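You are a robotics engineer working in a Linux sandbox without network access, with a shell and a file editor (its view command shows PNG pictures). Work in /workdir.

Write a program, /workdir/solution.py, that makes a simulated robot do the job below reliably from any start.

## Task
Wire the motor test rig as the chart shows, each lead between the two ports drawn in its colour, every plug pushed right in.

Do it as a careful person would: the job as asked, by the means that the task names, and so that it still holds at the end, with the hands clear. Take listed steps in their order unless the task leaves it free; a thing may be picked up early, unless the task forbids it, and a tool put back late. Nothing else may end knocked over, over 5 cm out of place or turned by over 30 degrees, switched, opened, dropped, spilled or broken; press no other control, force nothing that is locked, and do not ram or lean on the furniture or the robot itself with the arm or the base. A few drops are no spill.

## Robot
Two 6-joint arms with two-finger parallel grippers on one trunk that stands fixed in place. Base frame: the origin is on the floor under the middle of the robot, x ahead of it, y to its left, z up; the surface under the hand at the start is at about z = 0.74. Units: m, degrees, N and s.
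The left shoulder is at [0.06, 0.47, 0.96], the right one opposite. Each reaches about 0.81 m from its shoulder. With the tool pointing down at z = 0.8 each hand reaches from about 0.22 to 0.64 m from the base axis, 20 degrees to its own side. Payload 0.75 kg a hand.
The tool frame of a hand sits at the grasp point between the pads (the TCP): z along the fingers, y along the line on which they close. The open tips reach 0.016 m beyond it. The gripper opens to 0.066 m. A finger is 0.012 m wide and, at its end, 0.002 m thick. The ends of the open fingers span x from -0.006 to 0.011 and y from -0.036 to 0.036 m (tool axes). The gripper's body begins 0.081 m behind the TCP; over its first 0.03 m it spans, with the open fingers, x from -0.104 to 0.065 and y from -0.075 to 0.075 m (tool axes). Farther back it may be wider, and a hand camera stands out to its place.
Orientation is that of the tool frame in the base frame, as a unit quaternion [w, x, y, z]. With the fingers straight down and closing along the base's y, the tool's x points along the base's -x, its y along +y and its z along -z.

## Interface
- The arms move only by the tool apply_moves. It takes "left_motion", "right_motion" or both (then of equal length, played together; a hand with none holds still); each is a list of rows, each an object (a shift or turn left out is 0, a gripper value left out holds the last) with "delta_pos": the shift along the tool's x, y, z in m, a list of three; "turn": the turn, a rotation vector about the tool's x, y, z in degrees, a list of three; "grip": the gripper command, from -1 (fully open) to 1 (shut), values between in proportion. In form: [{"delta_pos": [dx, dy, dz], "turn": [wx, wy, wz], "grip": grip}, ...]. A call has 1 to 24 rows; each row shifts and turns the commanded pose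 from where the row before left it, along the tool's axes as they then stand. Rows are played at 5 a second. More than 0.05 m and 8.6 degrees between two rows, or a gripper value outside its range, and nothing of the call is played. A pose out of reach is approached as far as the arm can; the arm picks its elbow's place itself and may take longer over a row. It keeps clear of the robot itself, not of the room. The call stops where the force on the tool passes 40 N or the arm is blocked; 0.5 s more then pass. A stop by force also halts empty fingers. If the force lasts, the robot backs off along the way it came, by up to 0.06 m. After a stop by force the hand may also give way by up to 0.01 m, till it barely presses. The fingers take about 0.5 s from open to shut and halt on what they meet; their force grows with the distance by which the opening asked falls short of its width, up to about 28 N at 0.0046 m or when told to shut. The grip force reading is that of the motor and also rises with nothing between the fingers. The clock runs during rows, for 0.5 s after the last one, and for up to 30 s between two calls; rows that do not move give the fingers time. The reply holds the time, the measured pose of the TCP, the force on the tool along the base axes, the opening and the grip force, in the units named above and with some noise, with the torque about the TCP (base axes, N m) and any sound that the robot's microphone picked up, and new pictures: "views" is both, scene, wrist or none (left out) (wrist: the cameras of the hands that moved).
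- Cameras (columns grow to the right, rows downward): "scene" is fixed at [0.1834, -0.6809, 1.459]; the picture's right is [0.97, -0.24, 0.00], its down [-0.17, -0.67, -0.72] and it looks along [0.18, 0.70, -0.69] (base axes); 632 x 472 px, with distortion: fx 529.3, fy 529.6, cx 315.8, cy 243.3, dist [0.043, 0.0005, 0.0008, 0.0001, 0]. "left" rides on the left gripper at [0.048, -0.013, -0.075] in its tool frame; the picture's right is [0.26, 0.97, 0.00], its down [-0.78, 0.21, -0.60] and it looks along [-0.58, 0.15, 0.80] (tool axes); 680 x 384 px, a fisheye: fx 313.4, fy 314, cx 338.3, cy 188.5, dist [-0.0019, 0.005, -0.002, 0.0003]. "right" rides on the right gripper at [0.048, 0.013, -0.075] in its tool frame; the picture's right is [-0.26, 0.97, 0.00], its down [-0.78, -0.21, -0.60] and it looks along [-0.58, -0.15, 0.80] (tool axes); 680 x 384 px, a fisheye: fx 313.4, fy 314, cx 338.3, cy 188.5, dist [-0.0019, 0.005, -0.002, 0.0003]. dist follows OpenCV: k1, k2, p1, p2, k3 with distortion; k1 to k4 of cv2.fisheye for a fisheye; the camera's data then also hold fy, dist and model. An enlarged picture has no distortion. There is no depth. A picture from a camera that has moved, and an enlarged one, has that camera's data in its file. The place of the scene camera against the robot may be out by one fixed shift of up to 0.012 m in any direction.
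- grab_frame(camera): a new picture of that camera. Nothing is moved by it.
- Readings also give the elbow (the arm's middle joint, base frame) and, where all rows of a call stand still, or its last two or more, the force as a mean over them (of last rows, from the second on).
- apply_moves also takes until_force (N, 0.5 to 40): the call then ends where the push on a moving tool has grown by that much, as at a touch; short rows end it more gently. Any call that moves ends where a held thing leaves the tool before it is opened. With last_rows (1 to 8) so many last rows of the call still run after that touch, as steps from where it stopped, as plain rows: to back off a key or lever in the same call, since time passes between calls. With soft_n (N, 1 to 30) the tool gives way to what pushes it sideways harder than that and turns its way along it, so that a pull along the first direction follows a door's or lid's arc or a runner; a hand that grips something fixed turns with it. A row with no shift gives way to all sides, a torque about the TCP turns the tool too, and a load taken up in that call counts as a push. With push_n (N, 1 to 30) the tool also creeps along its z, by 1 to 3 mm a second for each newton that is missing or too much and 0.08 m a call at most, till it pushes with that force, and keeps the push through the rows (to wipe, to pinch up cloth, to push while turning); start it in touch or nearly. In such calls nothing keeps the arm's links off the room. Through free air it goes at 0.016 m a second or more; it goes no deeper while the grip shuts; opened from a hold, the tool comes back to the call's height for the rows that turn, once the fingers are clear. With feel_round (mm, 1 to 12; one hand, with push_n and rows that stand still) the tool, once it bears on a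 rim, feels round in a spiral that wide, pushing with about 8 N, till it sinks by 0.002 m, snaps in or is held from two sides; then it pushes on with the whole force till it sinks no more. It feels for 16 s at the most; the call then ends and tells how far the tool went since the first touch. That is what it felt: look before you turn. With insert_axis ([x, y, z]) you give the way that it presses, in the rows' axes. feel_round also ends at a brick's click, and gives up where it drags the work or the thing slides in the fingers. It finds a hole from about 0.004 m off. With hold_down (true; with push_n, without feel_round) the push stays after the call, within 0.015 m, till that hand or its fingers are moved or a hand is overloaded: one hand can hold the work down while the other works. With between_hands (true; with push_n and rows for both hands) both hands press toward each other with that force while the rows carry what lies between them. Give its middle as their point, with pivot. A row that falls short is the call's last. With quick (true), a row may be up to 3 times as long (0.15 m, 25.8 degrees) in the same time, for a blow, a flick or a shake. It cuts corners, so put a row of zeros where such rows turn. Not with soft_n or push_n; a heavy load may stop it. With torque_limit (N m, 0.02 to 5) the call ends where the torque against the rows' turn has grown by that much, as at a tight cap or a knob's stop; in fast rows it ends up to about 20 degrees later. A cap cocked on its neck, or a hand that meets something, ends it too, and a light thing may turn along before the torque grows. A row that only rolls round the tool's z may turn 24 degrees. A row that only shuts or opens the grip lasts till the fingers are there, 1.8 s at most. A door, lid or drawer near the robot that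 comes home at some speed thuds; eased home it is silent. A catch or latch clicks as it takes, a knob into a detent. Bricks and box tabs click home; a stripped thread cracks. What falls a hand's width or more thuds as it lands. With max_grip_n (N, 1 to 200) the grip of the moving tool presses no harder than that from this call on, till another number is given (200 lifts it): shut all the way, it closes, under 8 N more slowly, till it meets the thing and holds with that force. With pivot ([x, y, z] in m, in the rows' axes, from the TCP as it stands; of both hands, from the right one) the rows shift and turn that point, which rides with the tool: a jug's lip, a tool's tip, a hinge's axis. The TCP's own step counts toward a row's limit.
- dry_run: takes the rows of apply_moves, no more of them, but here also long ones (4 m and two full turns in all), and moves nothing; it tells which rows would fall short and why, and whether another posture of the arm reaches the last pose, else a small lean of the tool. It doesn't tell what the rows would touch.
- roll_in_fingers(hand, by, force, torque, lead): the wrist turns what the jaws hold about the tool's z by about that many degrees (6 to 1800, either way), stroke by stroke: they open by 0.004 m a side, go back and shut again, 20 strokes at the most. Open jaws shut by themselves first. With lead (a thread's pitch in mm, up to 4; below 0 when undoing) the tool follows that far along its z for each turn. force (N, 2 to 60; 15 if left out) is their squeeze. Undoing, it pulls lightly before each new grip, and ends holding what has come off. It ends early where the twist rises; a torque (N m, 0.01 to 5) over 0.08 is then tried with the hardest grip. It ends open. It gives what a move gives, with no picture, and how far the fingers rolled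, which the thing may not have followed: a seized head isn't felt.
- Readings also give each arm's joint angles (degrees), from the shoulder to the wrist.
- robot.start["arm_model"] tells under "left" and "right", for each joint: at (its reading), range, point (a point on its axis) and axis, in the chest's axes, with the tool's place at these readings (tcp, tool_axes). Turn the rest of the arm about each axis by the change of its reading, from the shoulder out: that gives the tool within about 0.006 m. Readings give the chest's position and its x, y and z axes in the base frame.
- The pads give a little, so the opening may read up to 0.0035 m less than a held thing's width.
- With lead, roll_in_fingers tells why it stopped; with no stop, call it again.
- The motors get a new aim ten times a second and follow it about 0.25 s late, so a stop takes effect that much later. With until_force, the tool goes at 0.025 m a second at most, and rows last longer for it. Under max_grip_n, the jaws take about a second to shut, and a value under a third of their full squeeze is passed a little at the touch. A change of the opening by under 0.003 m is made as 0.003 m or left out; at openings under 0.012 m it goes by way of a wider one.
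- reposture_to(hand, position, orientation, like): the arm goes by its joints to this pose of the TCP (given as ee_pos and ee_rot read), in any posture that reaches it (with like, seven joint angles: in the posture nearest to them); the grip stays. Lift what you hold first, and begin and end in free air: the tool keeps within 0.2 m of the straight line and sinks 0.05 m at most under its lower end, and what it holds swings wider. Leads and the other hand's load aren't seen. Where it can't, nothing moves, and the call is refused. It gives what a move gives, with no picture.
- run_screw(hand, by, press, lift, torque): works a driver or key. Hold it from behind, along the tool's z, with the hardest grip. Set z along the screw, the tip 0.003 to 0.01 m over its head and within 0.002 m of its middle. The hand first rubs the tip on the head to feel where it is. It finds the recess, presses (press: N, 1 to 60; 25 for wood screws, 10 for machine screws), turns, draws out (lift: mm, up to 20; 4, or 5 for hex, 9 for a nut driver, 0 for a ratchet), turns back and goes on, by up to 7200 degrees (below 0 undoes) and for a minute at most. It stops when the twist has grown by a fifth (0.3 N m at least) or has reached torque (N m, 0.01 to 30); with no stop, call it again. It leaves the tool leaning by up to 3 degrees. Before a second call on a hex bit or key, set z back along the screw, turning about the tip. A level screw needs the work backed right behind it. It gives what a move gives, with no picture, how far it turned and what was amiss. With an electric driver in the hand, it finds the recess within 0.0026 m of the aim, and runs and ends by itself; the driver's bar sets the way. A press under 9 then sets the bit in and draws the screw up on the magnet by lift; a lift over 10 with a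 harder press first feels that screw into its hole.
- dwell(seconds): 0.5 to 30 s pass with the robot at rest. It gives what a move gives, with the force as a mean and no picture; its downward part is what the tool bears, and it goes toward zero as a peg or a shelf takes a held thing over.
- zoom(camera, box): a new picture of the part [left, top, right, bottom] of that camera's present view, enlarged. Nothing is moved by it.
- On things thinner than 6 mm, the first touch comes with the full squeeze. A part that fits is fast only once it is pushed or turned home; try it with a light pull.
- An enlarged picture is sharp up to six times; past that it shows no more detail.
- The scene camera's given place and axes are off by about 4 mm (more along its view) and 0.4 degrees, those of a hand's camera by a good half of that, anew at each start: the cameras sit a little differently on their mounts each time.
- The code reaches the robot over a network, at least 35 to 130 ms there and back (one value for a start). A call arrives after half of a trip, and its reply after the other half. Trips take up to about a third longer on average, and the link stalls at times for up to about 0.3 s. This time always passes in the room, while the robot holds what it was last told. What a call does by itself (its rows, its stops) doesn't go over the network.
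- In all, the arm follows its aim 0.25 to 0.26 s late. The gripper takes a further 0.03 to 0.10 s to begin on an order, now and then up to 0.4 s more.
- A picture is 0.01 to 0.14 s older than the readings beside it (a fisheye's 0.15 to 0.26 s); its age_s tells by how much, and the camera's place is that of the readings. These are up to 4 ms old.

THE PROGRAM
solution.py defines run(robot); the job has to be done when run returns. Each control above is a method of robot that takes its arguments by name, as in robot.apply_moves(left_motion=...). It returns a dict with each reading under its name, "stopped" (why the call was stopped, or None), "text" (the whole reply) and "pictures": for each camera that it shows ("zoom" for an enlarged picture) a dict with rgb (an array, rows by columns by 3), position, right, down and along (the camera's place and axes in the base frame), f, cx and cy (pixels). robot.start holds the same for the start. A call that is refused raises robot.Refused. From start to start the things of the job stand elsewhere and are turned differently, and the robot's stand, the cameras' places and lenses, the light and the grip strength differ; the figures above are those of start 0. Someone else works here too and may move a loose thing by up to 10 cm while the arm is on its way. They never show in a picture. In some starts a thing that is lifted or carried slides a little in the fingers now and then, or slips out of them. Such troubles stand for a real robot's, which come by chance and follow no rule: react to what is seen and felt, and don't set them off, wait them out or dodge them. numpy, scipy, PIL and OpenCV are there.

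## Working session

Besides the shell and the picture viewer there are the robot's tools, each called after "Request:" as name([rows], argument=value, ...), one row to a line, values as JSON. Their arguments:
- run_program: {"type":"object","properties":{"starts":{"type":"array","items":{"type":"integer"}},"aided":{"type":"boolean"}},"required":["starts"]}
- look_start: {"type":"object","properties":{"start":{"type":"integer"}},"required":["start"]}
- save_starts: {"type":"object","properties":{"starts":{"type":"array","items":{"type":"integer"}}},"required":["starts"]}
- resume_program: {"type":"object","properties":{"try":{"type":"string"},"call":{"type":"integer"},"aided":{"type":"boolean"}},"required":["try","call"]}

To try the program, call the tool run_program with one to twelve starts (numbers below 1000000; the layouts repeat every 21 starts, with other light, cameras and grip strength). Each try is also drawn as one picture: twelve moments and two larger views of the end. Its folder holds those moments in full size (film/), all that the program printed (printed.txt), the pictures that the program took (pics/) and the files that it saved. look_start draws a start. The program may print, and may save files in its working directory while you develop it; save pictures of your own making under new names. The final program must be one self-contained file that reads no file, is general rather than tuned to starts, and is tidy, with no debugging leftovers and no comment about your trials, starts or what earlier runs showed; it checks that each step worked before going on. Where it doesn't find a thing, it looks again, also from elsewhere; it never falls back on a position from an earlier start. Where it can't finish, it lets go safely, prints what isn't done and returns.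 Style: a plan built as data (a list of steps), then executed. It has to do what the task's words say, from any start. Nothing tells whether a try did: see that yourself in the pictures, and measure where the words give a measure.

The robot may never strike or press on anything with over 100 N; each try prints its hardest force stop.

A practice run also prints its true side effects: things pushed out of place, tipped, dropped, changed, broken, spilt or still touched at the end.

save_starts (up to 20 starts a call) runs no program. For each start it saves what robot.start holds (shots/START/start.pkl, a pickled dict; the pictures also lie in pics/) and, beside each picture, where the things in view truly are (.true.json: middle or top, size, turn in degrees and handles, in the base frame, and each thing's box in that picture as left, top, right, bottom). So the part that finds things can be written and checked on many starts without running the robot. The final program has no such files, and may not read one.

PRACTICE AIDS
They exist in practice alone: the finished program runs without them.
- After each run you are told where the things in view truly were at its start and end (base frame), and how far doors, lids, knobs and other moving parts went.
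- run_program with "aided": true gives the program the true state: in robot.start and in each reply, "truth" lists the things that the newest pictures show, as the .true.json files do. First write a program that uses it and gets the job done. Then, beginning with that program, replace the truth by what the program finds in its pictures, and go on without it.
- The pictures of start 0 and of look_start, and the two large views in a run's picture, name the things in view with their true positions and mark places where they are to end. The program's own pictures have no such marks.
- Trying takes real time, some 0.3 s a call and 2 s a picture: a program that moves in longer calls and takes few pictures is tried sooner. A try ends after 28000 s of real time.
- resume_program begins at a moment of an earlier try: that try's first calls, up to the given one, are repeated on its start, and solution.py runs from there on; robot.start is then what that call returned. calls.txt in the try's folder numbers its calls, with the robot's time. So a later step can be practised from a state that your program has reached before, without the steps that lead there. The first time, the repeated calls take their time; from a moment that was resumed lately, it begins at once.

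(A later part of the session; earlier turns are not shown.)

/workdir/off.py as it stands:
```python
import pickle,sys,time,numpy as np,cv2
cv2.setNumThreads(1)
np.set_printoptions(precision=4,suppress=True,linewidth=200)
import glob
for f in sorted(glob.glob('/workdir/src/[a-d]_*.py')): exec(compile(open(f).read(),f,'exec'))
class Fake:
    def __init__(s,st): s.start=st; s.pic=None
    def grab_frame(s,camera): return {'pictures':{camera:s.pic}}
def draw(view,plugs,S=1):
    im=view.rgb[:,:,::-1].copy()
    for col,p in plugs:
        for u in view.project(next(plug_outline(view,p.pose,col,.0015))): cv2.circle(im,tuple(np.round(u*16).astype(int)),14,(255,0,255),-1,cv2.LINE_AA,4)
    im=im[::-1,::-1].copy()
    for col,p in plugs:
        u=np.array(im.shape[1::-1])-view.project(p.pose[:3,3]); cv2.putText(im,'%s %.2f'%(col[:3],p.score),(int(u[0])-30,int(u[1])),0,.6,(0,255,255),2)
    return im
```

```bash
cd /workdir && sed -n 420,900p src/e_job.py; cat src/f_plan.py dev.py
```

```text
        """A clear place for the free plug of a lead whose other plug this arm takes to the port."""
        here, there = (self.rig.port(each)[1, 3] for each in (port, taker_port))
        side, taker = np.sign(there - here), self.server(taker_port).arm
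        clutter = self.clutter_at(arm, arm.side * max(arm.side * (here + 0.15 * side), 0), colour)

        def cost_of(place):
            apart = side * (place[1, 3] - here)
            return (self.ease_of_taking(taker, place) + ramp(apart, 0.08, 0) + 9 * ramp(apart, 0.21, 0.3)
                    + 9 * ramp(arm.side * place[1, 3], -0.07, -0.15))

        return self.clear_place(clutter, (0.05, 0.1), [45 * side], cost_of)

    def ease_of_taking(self, arm, place):
        """The cost of gripping a plug that comes to lie at about that place."""
        return self.effort(arm, Grip(0).pose_on(shifted(place, [-0.015, -0.015 * arm.side, 0])))

    def hoist(self, arm, colour, landing, goal):
        """Lift the held lead clear of all others and lay it on top of them, its free plug at the landing."""
        start = arm.tool[:2, 3]
        self.loose[colour], self.last_place[colour] = [], start
        self.travel(arm, hanging(arm, start, TABLE + 0.24), TABLE + 0.14)
        arm.move(hanging(arm, start, HOIST_HEIGHT), hanging(arm, landing[:2, 3], HOIST_HEIGHT), step=0.022)
        self.last_place[colour] = landing[:2, 3]
        halfway = (landing[:2, 3] + [landing[0, 3], goal[1]]) / 2
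        arm.move(hanging(arm, landing[:2, 3], TABLE + 0.34), hanging(arm, halfway, TABLE + 0.22), step=0.018)

    def pass_across(self, grip, colour, plug, taker):
        """Lay the lead out afresh, with its free plug where the taker can grip it."""
        arm = grip.arm
        side = taker.side if taker is not arm else -np.sign(plug[1, 3] - 0.2 * arm.side)
        clutter = self.clutter_at(arm, 0.0 if taker is not arm else 0.2 * arm.side, colour)
        landing = self.clear_place(clutter, (0.05, 0.1), [45 * side], lambda place: self.ease_of_taking(taker, place)
                                   + 9 * ramp(arm.side * place[1, 3], -0.07, -0.15))
        place = self.clear_place(clutter, (0.05, 0.15), [0], lambda place: self.effort(arm, grip.pose_on(place))
                                 + 9 * ramp(side * (landing[1, 3] - place[1, 3]), 0.12, 0.04))
        self.pick(grip, colour, plug)
        self.hoist(arm, colour, landing, place[:2, 3])
        self.lay_down(arm, colour, place)
        self.loose[colour] = []

    def move_over(self, grip, colour, plug, port):
        """Move the free plug of a half-wired lead to a clear place from which it can go to the port."""
        taker, anchor = self.server(port).arm, self.rig.port(sum(self.wiring[colour]) - port)
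        y = 0.0 if taker is not grip.arm else taker.side * max(taker.side * self.rig.port(port)[1, 3], 0.05)
        place = self.clear_place(self.clutter_at(grip.arm, y, colour), (0.05, 0.1), (-30, -15, 0, 15, 30),
                                 lambda place: self.effort(grip.arm, grip.pose_on(place)) / 2
                                 + self.ease_of_taking(taker, place) + 9 * ramp(distance(place, anchor), 0.28, 0.36))
        self.pick(grip, colour, plug)
        self.lay_down(grip.arm, colour, place)

    # ---- plugging in

    def tip_in_port(self, arm, colour, port):
        return placed(inverse(self.rig.port(port)) @ arm.tool @ self.hold, pin_tip(colour))

    def check_hold(self, arm, colour, port):
        """The turn about the pin with which to go in, provided the plug sits well enough for that."""
        cost, roll = self.best_roll(arm, port, self.hold)
        along, height = placed(inverse(self.hold), PAD)[::2]
        if cost > 4 * BEARABLE or height > 0.005 or not -0.0115 < along < 0.008:
            raise Setback(f"the {colour} plug sits badly in the fingers")
        return roll

    def look_at_pin(self, arm, colour, port):
        """Measure the held plug and the port's ring in one picture; returns whether the ring showed."""
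        view = arm.look(placed(arm.tool @ self.hold, 0.008 * X), 0.036)
        self.measure_hold(colour, view, 0.35)
        return bool(self.rig.observe(arm, view, [port], plug_solids(view.eye, view.tool @ self.hold, colour, 0.003)))

    def line_up(self, arm, colour, port, roll):
        """Bring the pin's tip to just before the middle of the port, by sight."""
        sightings = 0
        for gap in (0.014, 0.006) + (0.003,) * 6:
            arm.move(self.seat_pose(port, self.hold, roll, pin_size(colour)[0] + gap), step=0.006)
            sightings += self.look_at_pin(arm, colour, port)
            self.check_hold(arm, colour, port)
            miss = np.linalg.norm(self.tip_in_port(arm, colour, port)[1:])
            if gap < 0.01 and sightings > 1 and miss < 0.0016 - 0.15 * gap:
                return
        raise Setback(f"the {colour} plug cannot be lined up")

    def rock(self, arm, colour, port, roll, forces, sound):
        """Push along the pin, or pull, rocking it a little so that it does not bind, until the sound comes."""
        axis, tip = self.rig.frame[:3, 0], placed(self.hold, pin_tip(colour))
        pivot = self.rig.port(port) @ pose(0.005 * X)
        seat = inverse(pivot) @ self.seat_pose(port, self.hold, roll, 0.002)
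        turns = [about(about(X, 45 * i) @ Y, 1.7) for i in range(11)] + [np.eye(3)]
        for before, force in zip(forces, forces[1:]):
            arm.push([pivot @ pose(axes=turn) @ seat for turn in turns], tip, before * axis, force * axis)
            heard = sound in arm.heard
            if heard:
                break
        arm.push([arm.tool], tip, force * axis, 0 * axis)
        return heard

    def push_home(self, arm, colour, port, roll):
        """Push until the plug snaps in, and let go; it is checked by sight afterwards."""
        self.rock(arm, colour, port, roll, (3, 13, 16, 16, 19, 22), "snap")
        self.release(arm)

    def plug_in(self, arm, colour, port):
        roll = self.check_hold(arm, colour, port)
        length, axis = pin_size(colour)[0], self.rig.frame[:3, 0]
        self.travel(arm, self.seat_pose(port, self.hold, roll, length + 0.022), CARRY_HEIGHT)
        for _ in range(3):
            self.line_up(arm, colour, port, roll)
            self.doubtful.add(port)
            arm.push([self.seat_pose(port, self.hold, roll, length - 0.008)], placed(self.hold, pin_tip(colour)),
                     0 * axis, 3 * axis)
            if self.tip_in_port(arm, colour, port)[0] > 0.0038:
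                return self.push_home(arm, colour, port, roll)
            self.draw_back(arm, colour, port)
        raise Setback(f"the {colour} plug does not go in")

    def draw_back(self, arm, colour, port):
        """Draw the held plug straight back, clear of the port."""
        depth = self.tip_in_port(arm, colour, port)[0]
        arm.move(shifted(arm.tool, -self.rig.frame[:3, 0] * (depth + 0.016)), step=0.004, free=False)
        self.doubtful.discard(port)

    def inspect(self, colour, port):
        """Look at the port from above: the grip for the plug in it and the plug's pose, or None."""
        grip = self.server(port)
        if grip.arm is not self.working:
            cost, roll = self.best_roll(self.working, port, usual_hold(20))
            grip = Grip(cost, self.working, roll=roll) if cost < grip.cost + 0.5 else grip
        self.use(grip.arm)
        for back in (0.0, 0.02):
            home = self.rig.port(port) @ pose(-X * BODY_HALF_LENGTH)
            tool = shifted(grip.pose_on(home), 0.04 * Z - (0.012 + back) * X)
            if distance(tool, grip.arm.tool) > 0.018 or grip.arm.adrift:
                self.travel(grip.arm, tool, CARRY_HEIGHT)
            view = grip.arm.look(home[:3, 3], 0.05)
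            self.rig.observe(grip.arm, view, self.empty_ports() + [port], plug_solids(view.eye, home, colour, 0.003))
            home = self.rig.port(port) @ pose(-X * BODY_HALF_LENGTH)
            spread = (0.003, 0.0015, 0.0007, 0.2, 0.02, 0.02)
            best = max((fit_plug(view, colour, home @ pose(-X * gap, about(X, roll)), spread)
                        for gap in (0, 0.005, 0.01) for roll in (0, 22, -22, 45)), key=lambda fit: fit.score)
            if best.score > 0.45:
                return grip, best.pose
        return None

    def make_sure(self, colour, port):
        """See whether the port has its plug right in; one that stands out is pushed home."""
        found = self.inspect(colour, port)
        if found and placed(inverse(self.rig.port(port)), found[1][:3, 3])[0] < -BODY_HALF_LENGTH - 0.002:
            grip, plug = found
            self.grasp(grip, colour, plug)
            return self.push_home(grip.arm, colour, port, grip.roll)
        self.doubtful.discard(port)
        if found:
            self.seated.add(port)
            self.undisturbed.add(port)

    def start_afresh(self, colour, port, open_port):
        """The free plug cannot be had: pull the other one out and lay the whole lead out again."""
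        arm = self.server(port).arm
        landing = self.landing_for(arm, colour, port, open_port)
        self.seated.remove(port)
        self.doubtful.add(port)
        found = self.inspect(colour, port)
        if found:
            grip, plug = found
            self.grasp(grip, colour, plug)
            self.rock(grip.arm, colour, port, grip.roll, (0, -10, -14, -18, -22), "pop")
            self.draw_back(grip.arm, colour, port)
            self.lay_out_and_plug_in(grip.arm, colour, port, landing)

    def lay_out_and_plug_in(self, arm, colour, port, landing):
        self.hoist(arm, colour, landing, self.rig.port(port)[:2, 3])
        self.plug_in(arm, colour, port)

    def recover(self, colour):
        """After a setback, put back what the working hand holds, and lift the hand."""
        arm = self.working
        if self.hold is not None and arm.opening > 0.002:
            port = min(self.wiring[colour], key=lambda port: distance(self.rig.port(port), arm.tool))
            depth, across, up = self.tip_in_port(arm, colour, port)
            if depth > -0.012 and np.hypot(across, up) < 0.02:
                if depth > 0.006:
                    return self.release(arm)
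                self.draw_back(arm, colour, port)
            hold = inverse(levelled(self.hold))
            headings = np.unique(np.round(np.linspace(0, heading_of(arm.tool @ self.hold), 4) / 15) * 15)
            self.lay_down(arm, colour, self.clear_place(self.resting_map, (0.075, 0.075), headings,
                                                        lambda place: self.effort(arm, place @ hold)))
        elif arm.opening < FULL_OPENING - 0.004:
            if self.hold is not None:
                self.last_place[colour] = arm.tool[:2, 3]
            self.release(arm)

    def first_end(self, colour):
        """Take a plug of a loose lead into one of its ports, or the lead one stage towards them."""
        ports = self.wiring[colour]
        self.search(colour)
        plugs = sorted(self.loose[colour], key=lambda plug: -plug[1, 3])
        if not plugs:
            raise Setback(f"no loose {colour} plug is seen")
        options = []
        for plug, port in itertools.product(plugs, ports + (None,)):
            grip = self.best_grip(plug, port)
            if grip.cost < (BEARABLE if port is not None else np.inf):
                left_one = plug is plugs[0] if len(plugs) > 1 else None
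                suited = left_one == (port == ports[0] if port is not None else grip.arm.side == 1)
                cost = grip.cost + self.best_style(grip, plug)[0] + 0.5 * (not suited) + 3 * (port is None)
                options.append((cost, grip, plug, port))
        if not options:
            self.loose[colour] = []
            raise Setback(f"the {colour} plugs lie where they cannot be gripped")
        _, grip, plug, port = min(options, key=lambda option: option[0])
        if port is None:
            return self.pass_across(grip, colour, plug, min(map(self.server, ports), key=lambda each: each.cost).arm)
        landing = self.landing_for(grip.arm, colour, port, sum(ports) - port)
        self.pick(grip, colour, plug)
        self.lay_out_and_plug_in(grip.arm, colour, port, landing)

    def second_end(self, colour, port):
        """Take the free plug of a half-wired lead into the port, or one stage towards it."""
        self.search(colour, 0.2)
        for plug in self.loose[colour]:
            direct, other = self.best_grip(plug, port), self.best_grip(plug)
            if direct.cost < BEARABLE and self.best_style(direct, plug)[0] < 2:
                self.pick(direct, colour, plug)
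                return self.plug_in(direct.arm, colour, port)
            if other.cost < 2 * BEARABLE and self.best_style(other, plug)[0] < 2:
                return self.move_over(other, colour, plug, port)
        self.start_afresh(colour, sum(self.wiring[colour]) - port, port)

    def wire(self, colour):
        """See to it that both plugs of the lead are right in their ports."""
        ports, troubled = set(self.wiring[colour]), False
        self.doubtful |= ports & self.seated - self.undisturbed
        self.seated -= self.doubtful
        self.tried = []
        for _ in range(ATTEMPTS):
            try:
                if troubled:
                    self.recover(colour)
                    troubled = False
                if ports <= self.seated:
                    return
                if ports & self.doubtful:
                    self.make_sure(colour, min(ports & self.doubtful))
                elif ports & self.seated:
                    self.second_end(colour, min(ports - self.seated))
                else:
                    self.first_end(colour)
            except (Setback, self.robot.Refused) as setback:
                print(f"{colour} lead: {setback}")
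                troubled = True
        self.recover(colour)
        if not ports <= self.seated:
            raise Setback(f"the {colour} lead is not wired")
# ---------------------------------------------------------------- the plan

def lead_order(job):
    """The order of the leads in which the fewest loose plugs come to lie under finished leads."""
    def covers(first, later):
        left, right = (job.rig.port(port)[1, 3] for port in job.wiring[first])
        return sum(ramp(max(plug[1, 3] - left, right - plug[1, 3]), 0.04, 0) for plug in job.loose[later]) ** 2

    cover = {pair: covers(*pair) for pair in itertools.permutations(job.wiring, 2)}
    return min(itertools.permutations(job.wiring),
               key=lambda order: sum(cover[pair] for pair in itertools.combinations(order, 2)))


def execute(steps):
    for action, *arguments in steps:
        try:
            action(*arguments)
        except Setback as setback:
            print("Not done:", setback)


def run(robot):
    job = Job(robot)
    left, right = job.arms
    execute([(job.find_camera, right), (job.calibrate, right), (job.find_camera, left), (job.calibrate, left),
             (job.read_chart,), (job.survey,)])
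    wiring = [(job.wire, colour) for colour in lead_order(job)]
    checks = [(job.wire, colour) for colour in sorted(job.wiring, key=job.wiring.get)]
    execute(wiring + 3 * checks + [(job.park, left), (job.park, right)])

# ======== development only
import pickle, time, traceback, builtins, sys
np.set_printoptions(precision=4,suppress=True,linewidth=200)
REC=[]; MOVES=[]; LOG=open('log.txt','w'); CALLS=[0]
def log(*a): builtins.print(f'[p{len(REC)-1} c{CALLS[0]}]',*a,file=LOG,flush=True)
def print(*a): log('!!',*a)
def mm(v): return (np.asarray(v)*1000).round(1)
def dg(v): return np.degrees(v).round(1)
def pl(p): return f'{mm(p[:3,3])} {heading_of(p):.0f}'
def wrap(cls,name,before=None,after=None):
    f=getattr(cls,name)
    def g(self,*a,**k):
        if before: before(self,*a,**k)
        r=f(self,*a,**k)
        if after: after(self,r,*a,**k)
        return r
    setattr(cls,name,g)
def caller(n=3): return [f.name for f in traceback.extract_stack() if f.name not in('g','look','fit_plug','play','<lambda>','caller','observe')][-1]
_look=Arm.look
def look(self,point=None,half_width=None):
    v=_look(self,point,half_width); v.rec=dict(rgb=cv2.imencode('.jpg',v.rgb,[cv2.IMWRITE_JPEG_QUALITY,97,cv2.IMWRITE_JPEG_SAMPLING_FACTOR,cv2.IMWRITE_JPEG_SAMPLING_FACTOR_444])[1],focal=v.focal,middle=v.middle,lens=v.lens,mount=v.mount,opening=v.opening,tool=v.tool,arm=self.name,
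        by=caller(),fits=[],rings=[],angles=self.angles,rising=self.rising,call=CALLS[0],point=point); REC.append(v.rec); return v
Arm.look=look
_fit=fit_plug
def fit_plug(view,colour,guess,spread,*a,**k):
    r=_fit(view,colour,guess,spread,*a,**k); view.rec['fits'].append((colour,view.tool,guess,spread,r.pose,r.score,caller())); return r
_obs=Rig.observe
def observe(self,arm,view,*a,**k):
    r=_obs(self,arm,view,*a,**k); view.rec.update(tool=view.tool,rig=self.frame,seen=r,slack=arm.slack); return r
Rig.observe=observe
_ring=measure_ring
def measure_ring(view,centre,axes,*a,**k):
    r=_ring(view,centre,axes,*a,**k); view.rec['rings'].append((view.tool,centre,axes,r)); return r
_read=Arm.read
def read(self,reply):
    _read(self,reply); self.reply={k:v for k,v in reply.items() if k!='pictures'}; self.force=np.round(reply[self.name+'_contact_force'])
    if self.heard and self.heard!='snap': log('heard',self.heard)
Arm.read=read
_play=Arm.play
def play(self,commands,*a,**k):
    q0=self.angles
    try: return _play(self,commands,*a,**k)
    finally: MOVES.append(dict(arm=self.name,q0=q0,q=self.angles,qc=self.solve(self.command,self.angles),rising=self.rising,bias=self.lag_bias.copy(),n=len(commands),reply=self.reply,by=[f.name for f in traceback.extract_stack() if f.name!='g'][-4:-1],tool=self.tool,pic=len(REC),call=CALLS[0]))
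Arm.play=play
CUR={}
def where(j):
    a=j.working; p=inverse(j.rig.port(CUR['port']))@a.tool@j.hold; return f"tip {mm(placed(p,pin_tip(CUR['colour'])))} rot {dg(rotation_vector(p[:3,:3]))} F {a.force} {a.heard}"
def hs(h): return f'{mm(h[:3,3])} {dg(rotation_vector(h[:3,:3]@leaning(0).T))}'
wrap(Job,'calibrate',after=lambda j,r,a:log('cal',a.name,dg(a.error[:6]),mm(a.error[6:]),j.rig.state[:3]))
wrap(Job,'read_chart',after=lambda j,r:log('chart',j.wiring))
wrap(Job,'survey',after=lambda j,r:[log(c,*[pl(p)+';' for p in j.loose[c]]) for c in COLOURS])
wrap(Job,'wire',before=lambda j,c:(CUR.update(job=j,colour=c),log('=== wire',c)))
wrap(Job,'search',after=lambda j,r,c,*a:log('found',*[pl(p)+';' for p in j.loose[c]]))
wrap(Job,'pick',before=lambda j,g,c,p:log('pick',g.arm.name,g.pitch,g.roll,round(g.cost,1),pl(p)),after=lambda j,r,g,c,p:log(' hold',hs(j.hold),g.arm.opening,'%.2f'%max(f[5] for f in REC[-1]['fits'])))
wrap(Job,'grasp',before=lambda j,g,c,p:log(' style',STYLES.index(g.style)) if g.style!=STYLES[0] else 0)
wrap(Job,'inspect',after=lambda j,r,c,p:log(' inspect',r and mm(placed(inverse(j.rig.port(p)),r[1][:3,3])+X*.014),'%.2f'%max(f[5] for f in REC[-1]['fits']),'port',p,REC[-1]['seen']))
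wrap(Job,'pass_across',before=lambda j,*a:log('pass_across'))
wrap(Job,'move_over',before=lambda j,*a:log('move_over'))
wrap(Job,'start_afresh',before=lambda j,*a:log('start_afresh'))
wrap(Job,'hoist',before=lambda j,a,c,l,g:log('hoist',a.name,pl(l),mm(g)))
wrap(Job,'plug_in',before=lambda j,a,c,p:(CUR.update(port=p),log('plug_in',p)))
wrap(Job,'rock',before=lambda j,a,c,p,*r:CUR.update(port=p),after=lambda j,r,*a:None if r else log('silent'))
wrap(Job,'lay_down',before=lambda j,a,c,p:log('lay_down',pl(p)))
wrap(Job,'line_up',after=lambda j,r,*a:log(' lined',where(j),hs(j.hold),'%.2f'%max(f[5] for f in REC[-1]['fits']),REC[-1]['seen']))
wrap(Arm,'push',after=lambda a,r,t,p,f0,f1,**k:log('  push %.0f'%np.linalg.norm(f1),where(CUR['job'])))
class Cap(Exception): pass
class Counting:
    def __init__(s,r): s.r=r; s.start=r.start; s.Refused=r.Refused
    def __getattr__(s,n):
        def f(**k):
            CALLS[0]+=1
            if CALLS[0]>1100: raise Cap()
            return getattr(s.r,n)(**k)
        return f
_run=run
def run(robot):
    try: _run(Counting(robot))
    except Exception: log(traceback.format_exc()); builtins.print('CRASH')
    finally:
        j=CUR.get('job'); builtins.print('seated',j and sorted(j.seated)); log('seated',j and len(j.seated)); cv2.imwrite('end.png',robot.zoom(camera='scene',box=[120,80,600,440])['pictures']['zoom']['rgb'][:,:,::-1])
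        pickle.dump((robot.start,REC,MOVES),open('rec.pkl','wb')); log('end',MOVES[-1]['reply']['time'])
```

```bash
cd /workdir && ls runs/015_start6 && grep -n "wire blue" -A40 runs/015_start6/log.txt | head -120
```

```text
calls.txt
end.png
film
film.png
log.txt
pics
printed.txt
rec.pkl
solution.py
171:[p142 c478] === wire blue
172-[p143 c480] found [ 483.3 -337.3  744. ] -1; [ 481.9 -391.6  744.7] -1;
173-[p144 c482] pick right 20 0 0.5 [ 483.3 -337.3  744. ] -1
174-[p147 c491]  hold [ 0.5 -0.2 14.1] [ 0.  19.8  0.9] 0.0108 0.82
175-[p147 c491] hoist right [ 324.2 -241.3  746. ] -45 [528.8 -78.9]
176-[p147 c494] plug_in 7
177-[p152 c505]  lined tip [-3.1  0.3  0.5] rot [0.  0.2 0.4] F [-7. -9.  1.]  [ 0.5 -0.2 14.2] [ 0.1 19.5  0.2] 0.78 [7]
178-[p152 c506]   push 3 tip [ 6.2 -0.1 -1.3] rot [-0.1  0.3 -0. ] F [-12.  -9.   0.] 
179-[p152 c507]   push 13 tip [14.5 -0.4 -1.1] rot [ 0.2  0.2 -0.1] F [-16.  -7.  -5.] 
180-[p152 c508]   push 16 tip [17.3 -0.9 -0.3] rot [0.8 0.1 0.1] F [-14.  -4.  -9.] snap
181-[p152 c509]   push 0 tip [17.6 -0.4 -0.9] rot [ 0.8  0.1 -0.1] F [-5. -5.  4.] 
182-[p153 c512]  inspect [ 1.1 -0.2 -0.4] 0.64 port 7 []
183-[p154 c514] found [ 318.5 -287.2  744.7] -88;
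184-[p154 c514] pick right 25 0 -0.3 [ 318.5 -287.2  744.7] -88
185-[p157 c524]  hold [ 2.9 -0.3 15.5] [-0.1 25.1  0.2] 0.0108 0.74
186-[p157 c524] plug_in 11
187-[p159 c529]  lined tip [-6.9 -0.1 -0.3] rot [-0.1  0.4 -0.3] F [-6. -3.  2.]  [ 3.3 -0.2 14.7] [-0.  25.7  0.6] 0.81 [11]
188-[p159 c530]   push 3 tip [ 6.  -0.2 -1.9] rot [-0.3  0.3  0.3] F [-12.  -3.  -1.] 
189-[p159 c531]   push 13 tip [13.6 -0.4 -1.2] rot [-0.   0.5  0. ] F [-21.  -4.  -2.] 
190-[p159 c532]   push 16 tip [14.  -0.5 -0.8] rot [-0.2  0.4 -0.1] F [-18.  -2.  -6.] 
191-[p159 c533]   push 16 tip [14.6 -0.4 -0.4] rot [-0.1  0.1  0.1] F [-14.   0.  -8.] 
192-[p159 c534]   push 19 tip [14.9 -0.5 -0.3] rot [ 0.   0.4 -0.1] F [-21.  -2.  -8.] 
193-[p159 c535]   push 22 tip [16.6 -0.7  0.2] rot [ 0.2 -0.1 -0.1] F [-13.   4. -10.] 
194-[p159 c536]   push 0 tip [16.5 -0.3 -0. ] rot [ 0.3  0.1 -0.1] F [-10.  -5.   4.] 
195-[p159 c536] silent
196-[p160 c539]  inspect [-1.6  0.  -0.7] 0.73 port 11 [11]
197-[p160 c539] === wire red
198-[p161 c542]  inspect [ 0.7  0.2 -0.7] 0.61 port 0 [0]
199-[p162 c544]  inspect [ 0.1  0.2 -0.1] 0.66 port 3 [3]
200-[p162 c544] === wire black
201-[p163 c546]  inspect [-0.   0.2 -0.1] 0.63 port 1 [1]
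202-[p164 c548]  inspect [ 0.1  0.2 -0.3] 0.56 port 4 [4]
203-[p164 c548] === wire white
204-[p165 c550]  inspect [-0.4  0.3 -0. ] 0.70 port 2 [2]
205-[p166 c553]  inspect [ 0.3  0.1 -0.5] 0.76 port 5 []
206-[p166 c553] === wire yellow
207-[p167 c555]  inspect [ 0.4 -0.3 -0.6] 0.73 port 6 []
208-[p168 c557]  inspect [ 0.2  0.5 -0.5] 0.73 port 9 []
209:[p168 c557] === wire blue
210-[p169 c559]  inspect [ 0.5 -0.4 -0.8] 0.68 port 7 []
211-[p169 c559] === wire green
212-[p170 c561]  inspect [ 0.1 -0.4 -0.5] 0.70 port 8 []
213-[p171 c563]  inspect [-0.5  0.2 -0.6] 0.72 port 10 []
214-[p171 c563] === wire red
215-[p171 c563] === wire black
216-[p171 c563] === wire white
217-[p171 c563] === wire yellow
218:[p171 c563] === wire blue
219-[p171 c563] === wire green
220-[p171 c563] === wire red
221-[p171 c563] === wire black
222-[p171 c563] === wire white
223-[p171 c563] === wire yellow
224:[p171 c563] === wire blue
225-[p171 c563] === wire green
226-[p171 c565] seated 12
227-[p171 c565] end 967.9
```

```bash
cd /workdir && for s in 3 4 5 6; do echo == $s; grep "inspect" runs/015_start$s/log.txt | tail -14; done; cat summ.py rec.py
```

```text
== 3
[p139 c445]  inspect [ 0.3  0.3 -0.6] 0.68 port 0 [0]
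[p148 c476]  inspect [ 0.4  0.2 -0.5] 0.73 port 11 []
[p163 c527]  inspect [ 0.3  0.5 -0.2] 0.63 port 7 []
[p164 c529]  inspect [ 0.3  0.2 -0.5] 0.68 port 0 [0]
[p165 c531]  inspect [-0.6  0.3 -0.2] 0.66 port 3 [3]
[p166 c533]  inspect [ 0.  -0.  -0.5] 0.68 port 1 [1]
[p167 c535]  inspect [ 0.   0.2 -0.7] 0.68 port 4 [4]
[p168 c537]  inspect [-0.5  0.1 -0.4] 0.73 port 2 [2]
[p169 c539]  inspect [ 0.7  0.7 -0.4] 0.71 port 5 []
[p170 c541]  inspect [ 0.5 -0.3 -0.4] 0.71 port 6 []
[p171 c544]  inspect [-0.   0.4 -0.4] 0.73 port 9 []
[p172 c546]  inspect [ 0.2  0.1 -0.7] 0.75 port 11 [11]
[p173 c548]  inspect [ 1.4 -0.1 -0.2] 0.71 port 8 []
[p174 c550]  inspect [ 0.7  0.2 -0.2] 0.72 port 10 []
== 4
[p156 c492]  inspect [ 0.4  0.1 -0.2] 0.65 port 3 [3]
[p164 c521]  inspect [-0.7  0.1 -0.7] 0.74 port 11 [11]
[p177 c559]  inspect [ 0.1  0.3 -0.4] 0.67 port 7 []
[p178 c562]  inspect [ 0.4  0.3 -0.5] 0.62 port 0 [0]
[p179 c564]  inspect [ 0.3  0.2 -0.2] 0.66 port 3 [3]
[p180 c566]  inspect [ 0.3  0.3 -0.3] 0.58 port 1 [1]
[p181 c569]  inspect [ 0.1  0.3 -0.2] 0.62 port 4 [4]
[p182 c572]  inspect [ 0.4  0.2 -0.4] 0.74 port 2 [2]
[p183 c575]  inspect [ 0.7 -0.5 -0.8] 0.72 port 5 []
[p184 c577]  inspect [-0.3 -1.2 -0.4] 0.70 port 6 []
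[p185 c579]  inspect [ 0.  -0.4 -0.5] 0.72 port 9 []
[p186 c581]  inspect [-1.2  0.2 -0.2] 0.74 port 11 [11]
[p187 c583]  inspect [ 0.6 -0.8 -0.5] 0.71 port 8 []
[p188 c585]  inspect [ 0.4 -0.2 -0.5] 0.73 port 10 []
== 5
[p149 c497]  inspect [-0.4  0.2 -0.7] 0.68 port 0 [0]
[p159 c531]  inspect [ 0.4  0.  -0.5] 0.76 port 11 [11]
[p167 c559]  inspect [ 1.4 -0.3 -0.4] 0.73 port 7 []
[p168 c561]  inspect [-0.7  0.1 -0.4] 0.65 port 0 [0]
[p169 c563]  inspect [ 0.4  0.2 -0.4] 0.66 port 3 [3]
[p170 c565]  inspect [ 0.1  0.1 -0.4] 0.65 port 1 [1]
[p171 c567]  inspect [ 0.4  0.3 -0.5] 0.66 port 4 [4]
[p172 c569]  inspect [-0.2  0.1 -0.3] 0.73 port 2 [2]
[p173 c571]  inspect [ 0.6  0.2 -0.3] 0.73 port 5 []
[p174 c573]  inspect [-0.2  0.  -0.1] 0.72 port 6 []
[p175 c576]  inspect [-0.7  1.4  0.2] 0.74 port 9 []
[p176 c578]  inspect [-0.   0.1 -0.3] 0.76 port 11 [11]
[p177 c580]  inspect [ 2.4 -1.1 -0.4] 0.72 port 8 []
[p178 c582]  inspect [-0.4  0.1 -0.5] 0.73 port 10 [10]
== 6
[p142 c478]  inspect [ 0.5  0.1 -0.6] 0.70 port 8 [7]
[p153 c512]  inspect [ 1.1 -0.2 -0.4] 0.64 port 7 []
[p160 c539]  inspect [-1.6  0.  -0.7] 0.73 port 11 [11]
[p161 c542]  inspect [ 0.7  0.2 -0.7] 0.61 port 0 [0]
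[p162 c544]  inspect [ 0.1  0.2 -0.1] 0.66 port 3 [3]
[p163 c546]  inspect [-0.   0.2 -0.1] 0.63 port 1 [1]
[p164 c548]  inspect [ 0.1  0.2 -0.3] 0.56 port 4 [4]
[p165 c550]  inspect [-0.4  0.3 -0. ] 0.70 port 2 [2]
[p166 c553]  inspect [ 0.3  0.1 -0.5] 0.76 port 5 []
[p167 c555]  inspect [ 0.4 -0.3 -0.6] 0.73 port 6 []
[p168 c557]  inspect [ 0.2  0.5 -0.5] 0.73 port 9 []
[p169 c559]  inspect [ 0.5 -0.4 -0.8] 0.68 port 7 []
[p170 c561]  inspect [ 0.1 -0.4 -0.5] 0.70 port 8 []
[p171 c563]  inspect [-0.5  0.2 -0.6] 0.72 port 10 []
import sys,re,glob
SHORT=[('has moved','mv'),('not where it was seen','gone'),('not between','nbtw'),('closed to (\\S+)','cl\\1'),('not seen in the fingers','nsif'),('sits badly','bad'),('does not go in','NOIN'),('not go right in','NOHOME'),('limit at (\\d+)','F\\1'),('left the tool','SLIP'),('cannot reach','reach'),('out of reach','oor'),('no loose','NOLOOSE'),('cannot be gripped','NOGRIP'),('no place','NOPLACE'),('not wired','FAILED'),('be lined','NOLINE'),('blocked','BLOCK')]
for f in sorted(glob.glob(f'runs/{sys.argv[1]}*/log.txt')):
    seated=end='?';out=[];cur=None;segs=[]
    for l in open(f):
        m=re.match(r'\[p(-?\d+) c(\d+)\] (.*)',l)
        if not m: segs.append(['',l.strip()]); continue
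        p,c,t=m.groups()
        if t.startswith('seated'): seated=t
        if t.startswith('=== wire'): cur=[t.split()[2][:3]+':']; segs.append(cur); continue
        if t.startswith('end'): end=f'{t} s, {p} pics, {c} calls'
        if cur is None:
            if t.startswith('!!') or 'Trace' in t: segs.append(['',t])
            continue
        if t.startswith('!!'):
            for a,b in SHORT:
                k=re.search(a,t)
                if k: cur.append(k.expand(b)+('' if b=='mv' else '@'+p)); break
            else: cur.append(t+'@'+p)
        elif t in('pass_across','move_over','start_afresh','silent'): cur.append({'p':'P','m':'M'}.get(t[0],t[-6:].upper())+'@'+p)
        elif t.startswith(' style'): cur.append('s'+t[-1])
        elif t.startswith('heard'): cur.append(t[6:]+'@'+p)
        elif t.startswith(' inspect'):
            v=re.findall(r'-?\d+\.\d*',t)
            if 'None' in t: cur.append('iNone@'+p)
            elif float(v[0])<-2: cur.append('iOUT%s@%s'%(v[0],p))
        elif t.startswith('  push') and 'snap' in t: cur.append('*'+t.split()[1])
    print(f.split('/')[1],end,seated)
    def comp(s):
        o=[]
        for w in s:
            if o and o[-1][0].split('@')[0]==w.split('@')[0]: o[-1][1]+=1
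            else: o.append([w,1])
        return ' '.join(w+(f'x{n}' if n>1 else '') for w,n in o)
    print('   '+' | '.join(comp(s)[:int(sys.argv[2]) if len(sys.argv)>2 else 200] for s in segs if len(s)>1))
from off import *
from plot import grid as G, panel
def load(run):
    f=glob.glob(f'/workdir/runs/{run}*/rec.pkl')[0]; return pickle.load(open(f,'rb'))
def view_of(r):
    p=dict(rgb=cv2.imdecode(r['rgb'],1),f=r['focal'][0],fy=r['focal'][1],cx=r['middle'][0],cy=r['middle'][1])
    if r['lens'] is not None: p.update(model='fisheye',dist=r['lens'])
    v=View(p,r['tool'],r['mount'],r['opening']); v.rec=r; return v
def dots(im,v,pts,col,rad=14):
    for u in v.project(pts): cv2.circle(im,tuple(np.clip(np.round(u*16),-1e5,1e5).astype(int).tolist()),rad,col,-1,cv2.LINE_AA,4)
def overlay(r,i=None,gamma=.75,marks=True):
    v=view_of(r); im=((v.rgb[:,:,::-1]/255.)**gamma*255).astype(np.uint8); txt=[]
    for colour,tool,guess,spread,p,score,by in r['fits'] if marks else []:
        if score<.55 and by=='find_plugs': continue
        v.set_tool(tool); dots(im,v,next(plug_outline(v,p,colour,.0015)),(255,0,255),20); txt.append((v.project(p[:3,3]),'%s%.2f'%(colour[0],score)))
    for tool,c,axes,res in r['rings'] if marks else []:
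        v.set_tool(tool); t=np.linspace(0,6.28,24); circ=(np.outer(np.cos(t),axes[:,1])+np.outer(np.sin(t),axes[:,2]))*.008
        dots(im,v,(res[0] if res else c)+circ,(0,255,0) if res else (0,0,255),20)
    im=im[::-1,::-1].copy()
    for u,s in txt: u=np.array(im.shape[1::-1])-u; cv2.putText(im,s,(int(u[0])-30,int(u[1])),0,.9,(0,255,255),2)
    cv2.putText(im,f"{i} {r['arm'][0]} {r['by']}",(5,30),0,1.1,(0,255,255),2)
    return im
def show(run,idx,cols=4,scale=.5,marks=True,out='v/a.png'):
    st,R,M=load(run); G([cv2.resize(overlay(R[i],i,marks=marks),None,fx=scale,fy=scale,interpolation=cv2.INTER_AREA) for i in idx if i<len(R)],cols,out)
if __name__=='__main__':
    idx=[j for a in sys.argv[4].split(',') for j in (range(int(a.split(':')[0]),int(a.split(':')[1])+1) if ':' in a else [int(a)])]
    show(sys.argv[1],idx,int(sys.argv[2]),float(sys.argv[3]),len(sys.argv)<6)
```

```bash
cd /workdir && grep -v "push\|lined" runs/015_start4/log.txt | sed -n 10,62p; echo; for s in 3 5 6; do grep -v "push\|lined" runs/015_start$s/log.txt | grep -m1 -B12 -A14 start_afresh; echo; done
```

```text
[p20 c49] === wire black
[p21 c52] found [440.6  73.6 744.5] -9; [433.   19.3 744.9] -9;
[p22 c54] pick left 20 0 0.0 [440.6  73.6 744.5] -9
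[p25 c63]  hold [ 2.8  0.4 13.2] [-0.2 20.  -0.5] 0.0109 0.86
[p25 c63] hoist left [308.4   9.4 746. ] -45 [540.7 172. ]
[p25 c66] plug_in 1
[p28 c78]  inspect [ 0.6  0.2 -0.8] 0.67 port 1 [0, 1]
[p29 c80] found [291.   48.8 745.4] -85;
[p29 c80] pick left 25 0 1.7 [291.   48.8 745.4] -85
[p30 c82] !! black lead: the black plug is not where it was seen
[p31 c84] found [291.3  48.6 745. ] -84;
[p31 c84] pick left 25 0 1.6 [291.3  48.6 745. ] -84
[p32 c86] !! black lead: the black plug is not where it was seen
[p33 c88] found [291.3  48.7 745. ] -84;
[p33 c88] pick left 25 0 1.6 [291.3  48.7 745. ] -84
[p34 c90] !! black lead: the black plug is not where it was seen
[p35 c92] found [290.7  48.2 745.3] -84;
[p35 c92] pick left 25 0 1.6 [290.7  48.2 745.3] -84
[p36 c94] !! black lead: the black plug is not where it was seen
[p37 c96] found [291.5  48.9 745.1] -84;
[p37 c96] pick left 25 0 1.6 [291.5  48.9 745.1] -84
[p38 c98] !! black lead: the black plug is not where it was seen
[p39 c100] found [291.7  48.9 745.1] -84;
[p39 c100] pick left 25 0 1.6 [291.7  48.9 745.1] -84
[p40 c102] !! black lead: the black plug is not where it was seen
[p41 c104] found [291.3  49.1 745.1] -84;
[p41 c104] pick left 25 0 1.6 [291.3  49.1 745.1] -84
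[p42 c106] !! black lead: the black plug is not where it was seen
[p43 c108] found [291.6  49.1 745.3] -84;
[p43 c108] start_afresh
[p45 c112]  inspect [ 0.4  0.3 -0.4] 0.63 port 1 [0, 1]
[p46 c121] heard pop
[p46 c123] hoist left [321.2   9.8 746. ] -45 [540.9 172.2]
[p46 c126] plug_in 1
[p50 c135] !! black lead: the black plug sits badly in the fingers
[p50 c136] lay_down [358.7  22.3 746. ] 0
[p51 c142] found [359.3  21.5 745. ] -1; [329.8  85.3 746.6] 64;
[p52 c145] pick right 25 0 -0.2 [359.3  21.5 745. ] -1
[p55 c154]  hold [ 2.2 -0.4 13.5] [ 0.  25.2  0.4] 0.0109 0.87
[p55 c154] hoist right [321.2  37.5 746. ] 45 [539.  -31.5]
[p55 c157] plug_in 4
[p58 c169]  inspect [ 0.4  0.  -0.4] 0.69 port 4 [3, 5, 6, 4]
[p59 c172] found [321.5  40.4 745. ] 113;
[p59 c172] move_over
[p60 c175] pick right 20 0 0.0 [321.5  40.4 745. ] 113
[p63 c184]  hold [-1.  -0.2 14. ] [ 0.1 20.3  0.1] 0.0109 0.85
[p63 c184] lay_down [370.8  12.5 746. ] 0
[p65 c193] found [375.5  39.4 746.2] 69;
[p65 c193] pick left 15 0 0.8 [375.5  39.4 746.2] 69
[p68 c202]  hold [ 1.2  0.3 13.9] [ 0.2 17.8  0.2] 0.0109 0.84
[p68 c202] plug_in 1
[p71 c214]  inspect [1.3 0.4 0.4] 0.58 port 1 [0, 1]
[p71 c214] === wire white

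[p56 c175] pick left 15 0 1.3 [280.3 182.2 744.9] -68
[p59 c184]  hold [ 0.5  0.1 14. ] [-0.1 15.8 -0.2] 0.0108 0.81
[p59 c184] plug_in 2
[p62 c195]  inspect [-0.6  0.2 -0.4] 0.73 port 2 [2]
[p62 c195] === wire green
[p63 c197] found [441.5  73.2 744.4] -20; [422.2  22.7 745. ] -21;
[p64 c199] pick left 25 0 -0.3 [422.2  22.7 745. ] -21
[p67 c208]  hold [ 2.5  0.3 13.7] [-0.3 23.6 -0.9] 0.0108 0.67
[p67 c208] hoist left [314.6 -62.5 746. ] -45 [532.5  -6.9]
[p67 c211] plug_in 8
[p74 c230]  inspect [-0.1  0.2 -0.5] 0.72 port 8 [7, 8]
[p82 c247] found
[p82 c247] start_afresh
[p84 c252]  inspect [-0.1  0.2 -0.5] 0.72 port 8 [7, 8]
[p85 c259] heard pop
[p85 c261] hoist left [313.7 -62.5 746. ] -45 [531.7  -6.4]
[p85 c264] plug_in 8
[p85 c264] !! green lead: the green plug sits badly in the fingers
[p85 c264] lay_down [351.2  -0.  746. ] 0
[p86 c270] found [352.9   2.3 744.5] 37;
[p87 c273] pick right 25 0 -0.6 [352.9   2.3 744.5] 37
[p90 c283]  hold [ 1.7 -0.2 14.1] [ 0.1 24.8 -0. ] 0.0108 0.77
[p90 c283] hoist right [313.4  37.5 746. ] 45 [ 533.  -121.7]
[p90 c286] plug_in 10
[p96 c303]  inspect [ 0.3  0.1 -0.3] 0.71 port 10 [9, 11]
[p97 c306] found [269.6 -11.7 743.9] 100;
[p97 c306] pick right 30 0 -0.2 [269.6 -11.7 743.9] 100

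[p55 c174] pick left 20 0 0.1 [329.5  78.3 744.9] -83
[p58 c183]  hold [ 2.6  0.2 14. ] [-0.2 20.2 -0.2] 0.0109 0.78
[p58 c183] plug_in 5
[p62 c196]  inspect [ 0.2  0.2 -0.2] 0.71 port 5 [3, 6]
[p62 c196] === wire green
[p63 c198] found [470.3  30.1 744.5] 17; [485.9 -22.2 744.8] 17;
[p64 c201] pick right 25 0 -0.5 [485.9 -22.2 744.8] 17
[p67 c211]  hold [ 1.2 -0.2 13.6] [ 0.2 25.5  0.2] 0.0109 0.67
[p67 c211] hoist right [332.2  37.5 746. ] 45 [ 538.5 -123.6]
[p67 c214] plug_in 10
[p73 c232]  inspect [ 0.2  0.  -0.4] 0.71 port 10 [9, 11]
[p82 c252] found
[p82 c252] start_afresh
[p84 c256]  inspect [ 0.5 -0.  -0.7] 0.75 port 10 [9, 11]
[p85 c266] heard pop
[p85 c268] hoist right [319.3  37.5 746. ] 45 [ 538.3 -123.9]
[p85 c271] plug_in 10
[p86 c274] !! green lead: the green plug sits badly in the fingers
[p86 c274] lay_down [356.8  -0.  746. ] 0
[p87 c280] found [329.5  23.4 743.7] -3; [356.7   2.5 744.4] 8;
[p88 c282] pick right 25 0 -0.6 [356.7   2.5 744.4] 8
[p91 c292]  hold [ 2.1 -0.2 15.2] [ 0.1 25.2 -0.1] 0.0109 0.80
[p91 c292] hoist right [319.5  62.5 746. ] 45 [ 538.7 -123.8]
[p91 c295] plug_in 10
[p95 c308]  inspect [-0.2  0.  -0.5] 0.71 port 10 [9, 11]
[p96 c311] found [304.9  16.9 744. ] 92;
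[p96 c311] pick right 30 0 -0.4 [304.9  16.9 744. ] 92

[p96 c318]  hold [-3.   0.2 14.7] [-0.1 25.1 -0.4] 0.0108 0.80
[p96 c318] plug_in 2
[p100 c332]  inspect [ 0.1  0.3 -0.4] 0.74 port 2 [2]
[p100 c332] === wire green
[p101 c335] found [423.5 -93.9 744. ] -11; [434.2 -67.  744.6] -16;
[p102 c337] pick right 25 0 -0.6 [423.5 -93.9 744. ] -11
[p103 c339]  style 4
[p105 c346]  hold [-2.4 -0.3 18.7] [ 0.1 24.1  0.8] 0.0108 0.82
[p105 c346] hoist right [324.1 -40.1 746. ] 45 [ 527.8 -227.7]
[p105 c349] plug_in 10
[p110 c368]  inspect [-0.2 -0.  -0.3] 0.73 port 10 [11]
[p119 c387] found
[p119 c387] start_afresh
[p121 c392]  inspect [ 0.2 -0.1 -0.6] 0.73 port 10 [11]
[p122 c401] heard pop
[p122 c403] hoist right [349.2 -52.6 746. ] 45 [ 527.8 -227.5]
[p122 c406] plug_in 10
[p124 c411] !! green lead: the green plug sits badly in the fingers
[p124 c412] lay_down [324.2 -52.6 746. ] 0
[p125 c418] found [325.4 -50.9 744.1] -0; [279.7 -48.6 744.8] -38;
[p126 c420] pick right 25 0 -0.6 [325.4 -50.9 744.1] -0
[p129 c429]  hold [ 3.1 -0.2 13.5] [ 0.2 25.5  0.2] 0.0108 0.80
[p129 c429] hoist right [324.2 -27.5 746. ] 45 [ 527.9 -227.4]
[p129 c432] plug_in 10
[p133 c449]  inspect [ 0.2 -0.1 -0.7] 0.73 port 10 [11]
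[p134 c451] found [287.9 -67.7 744.7] 92;
[p134 c451] pick right 20 0 0.1 [287.9 -67.7 744.7] 92
```

```bash
cd /workdir && python3 rec.py 015_start3 4 .45 75:82 && cp v/a.png v/a3.png && python3 rec.py 015_start5 4 .45 74:81 && cp v/a.png v/a5.png && python3 rec.py 015_start6 4 .45 111:118 && cp v/a.png v/a6.png && python3 rec.py 015_start4 2 .8 29:30
```

```text
(no output)
```

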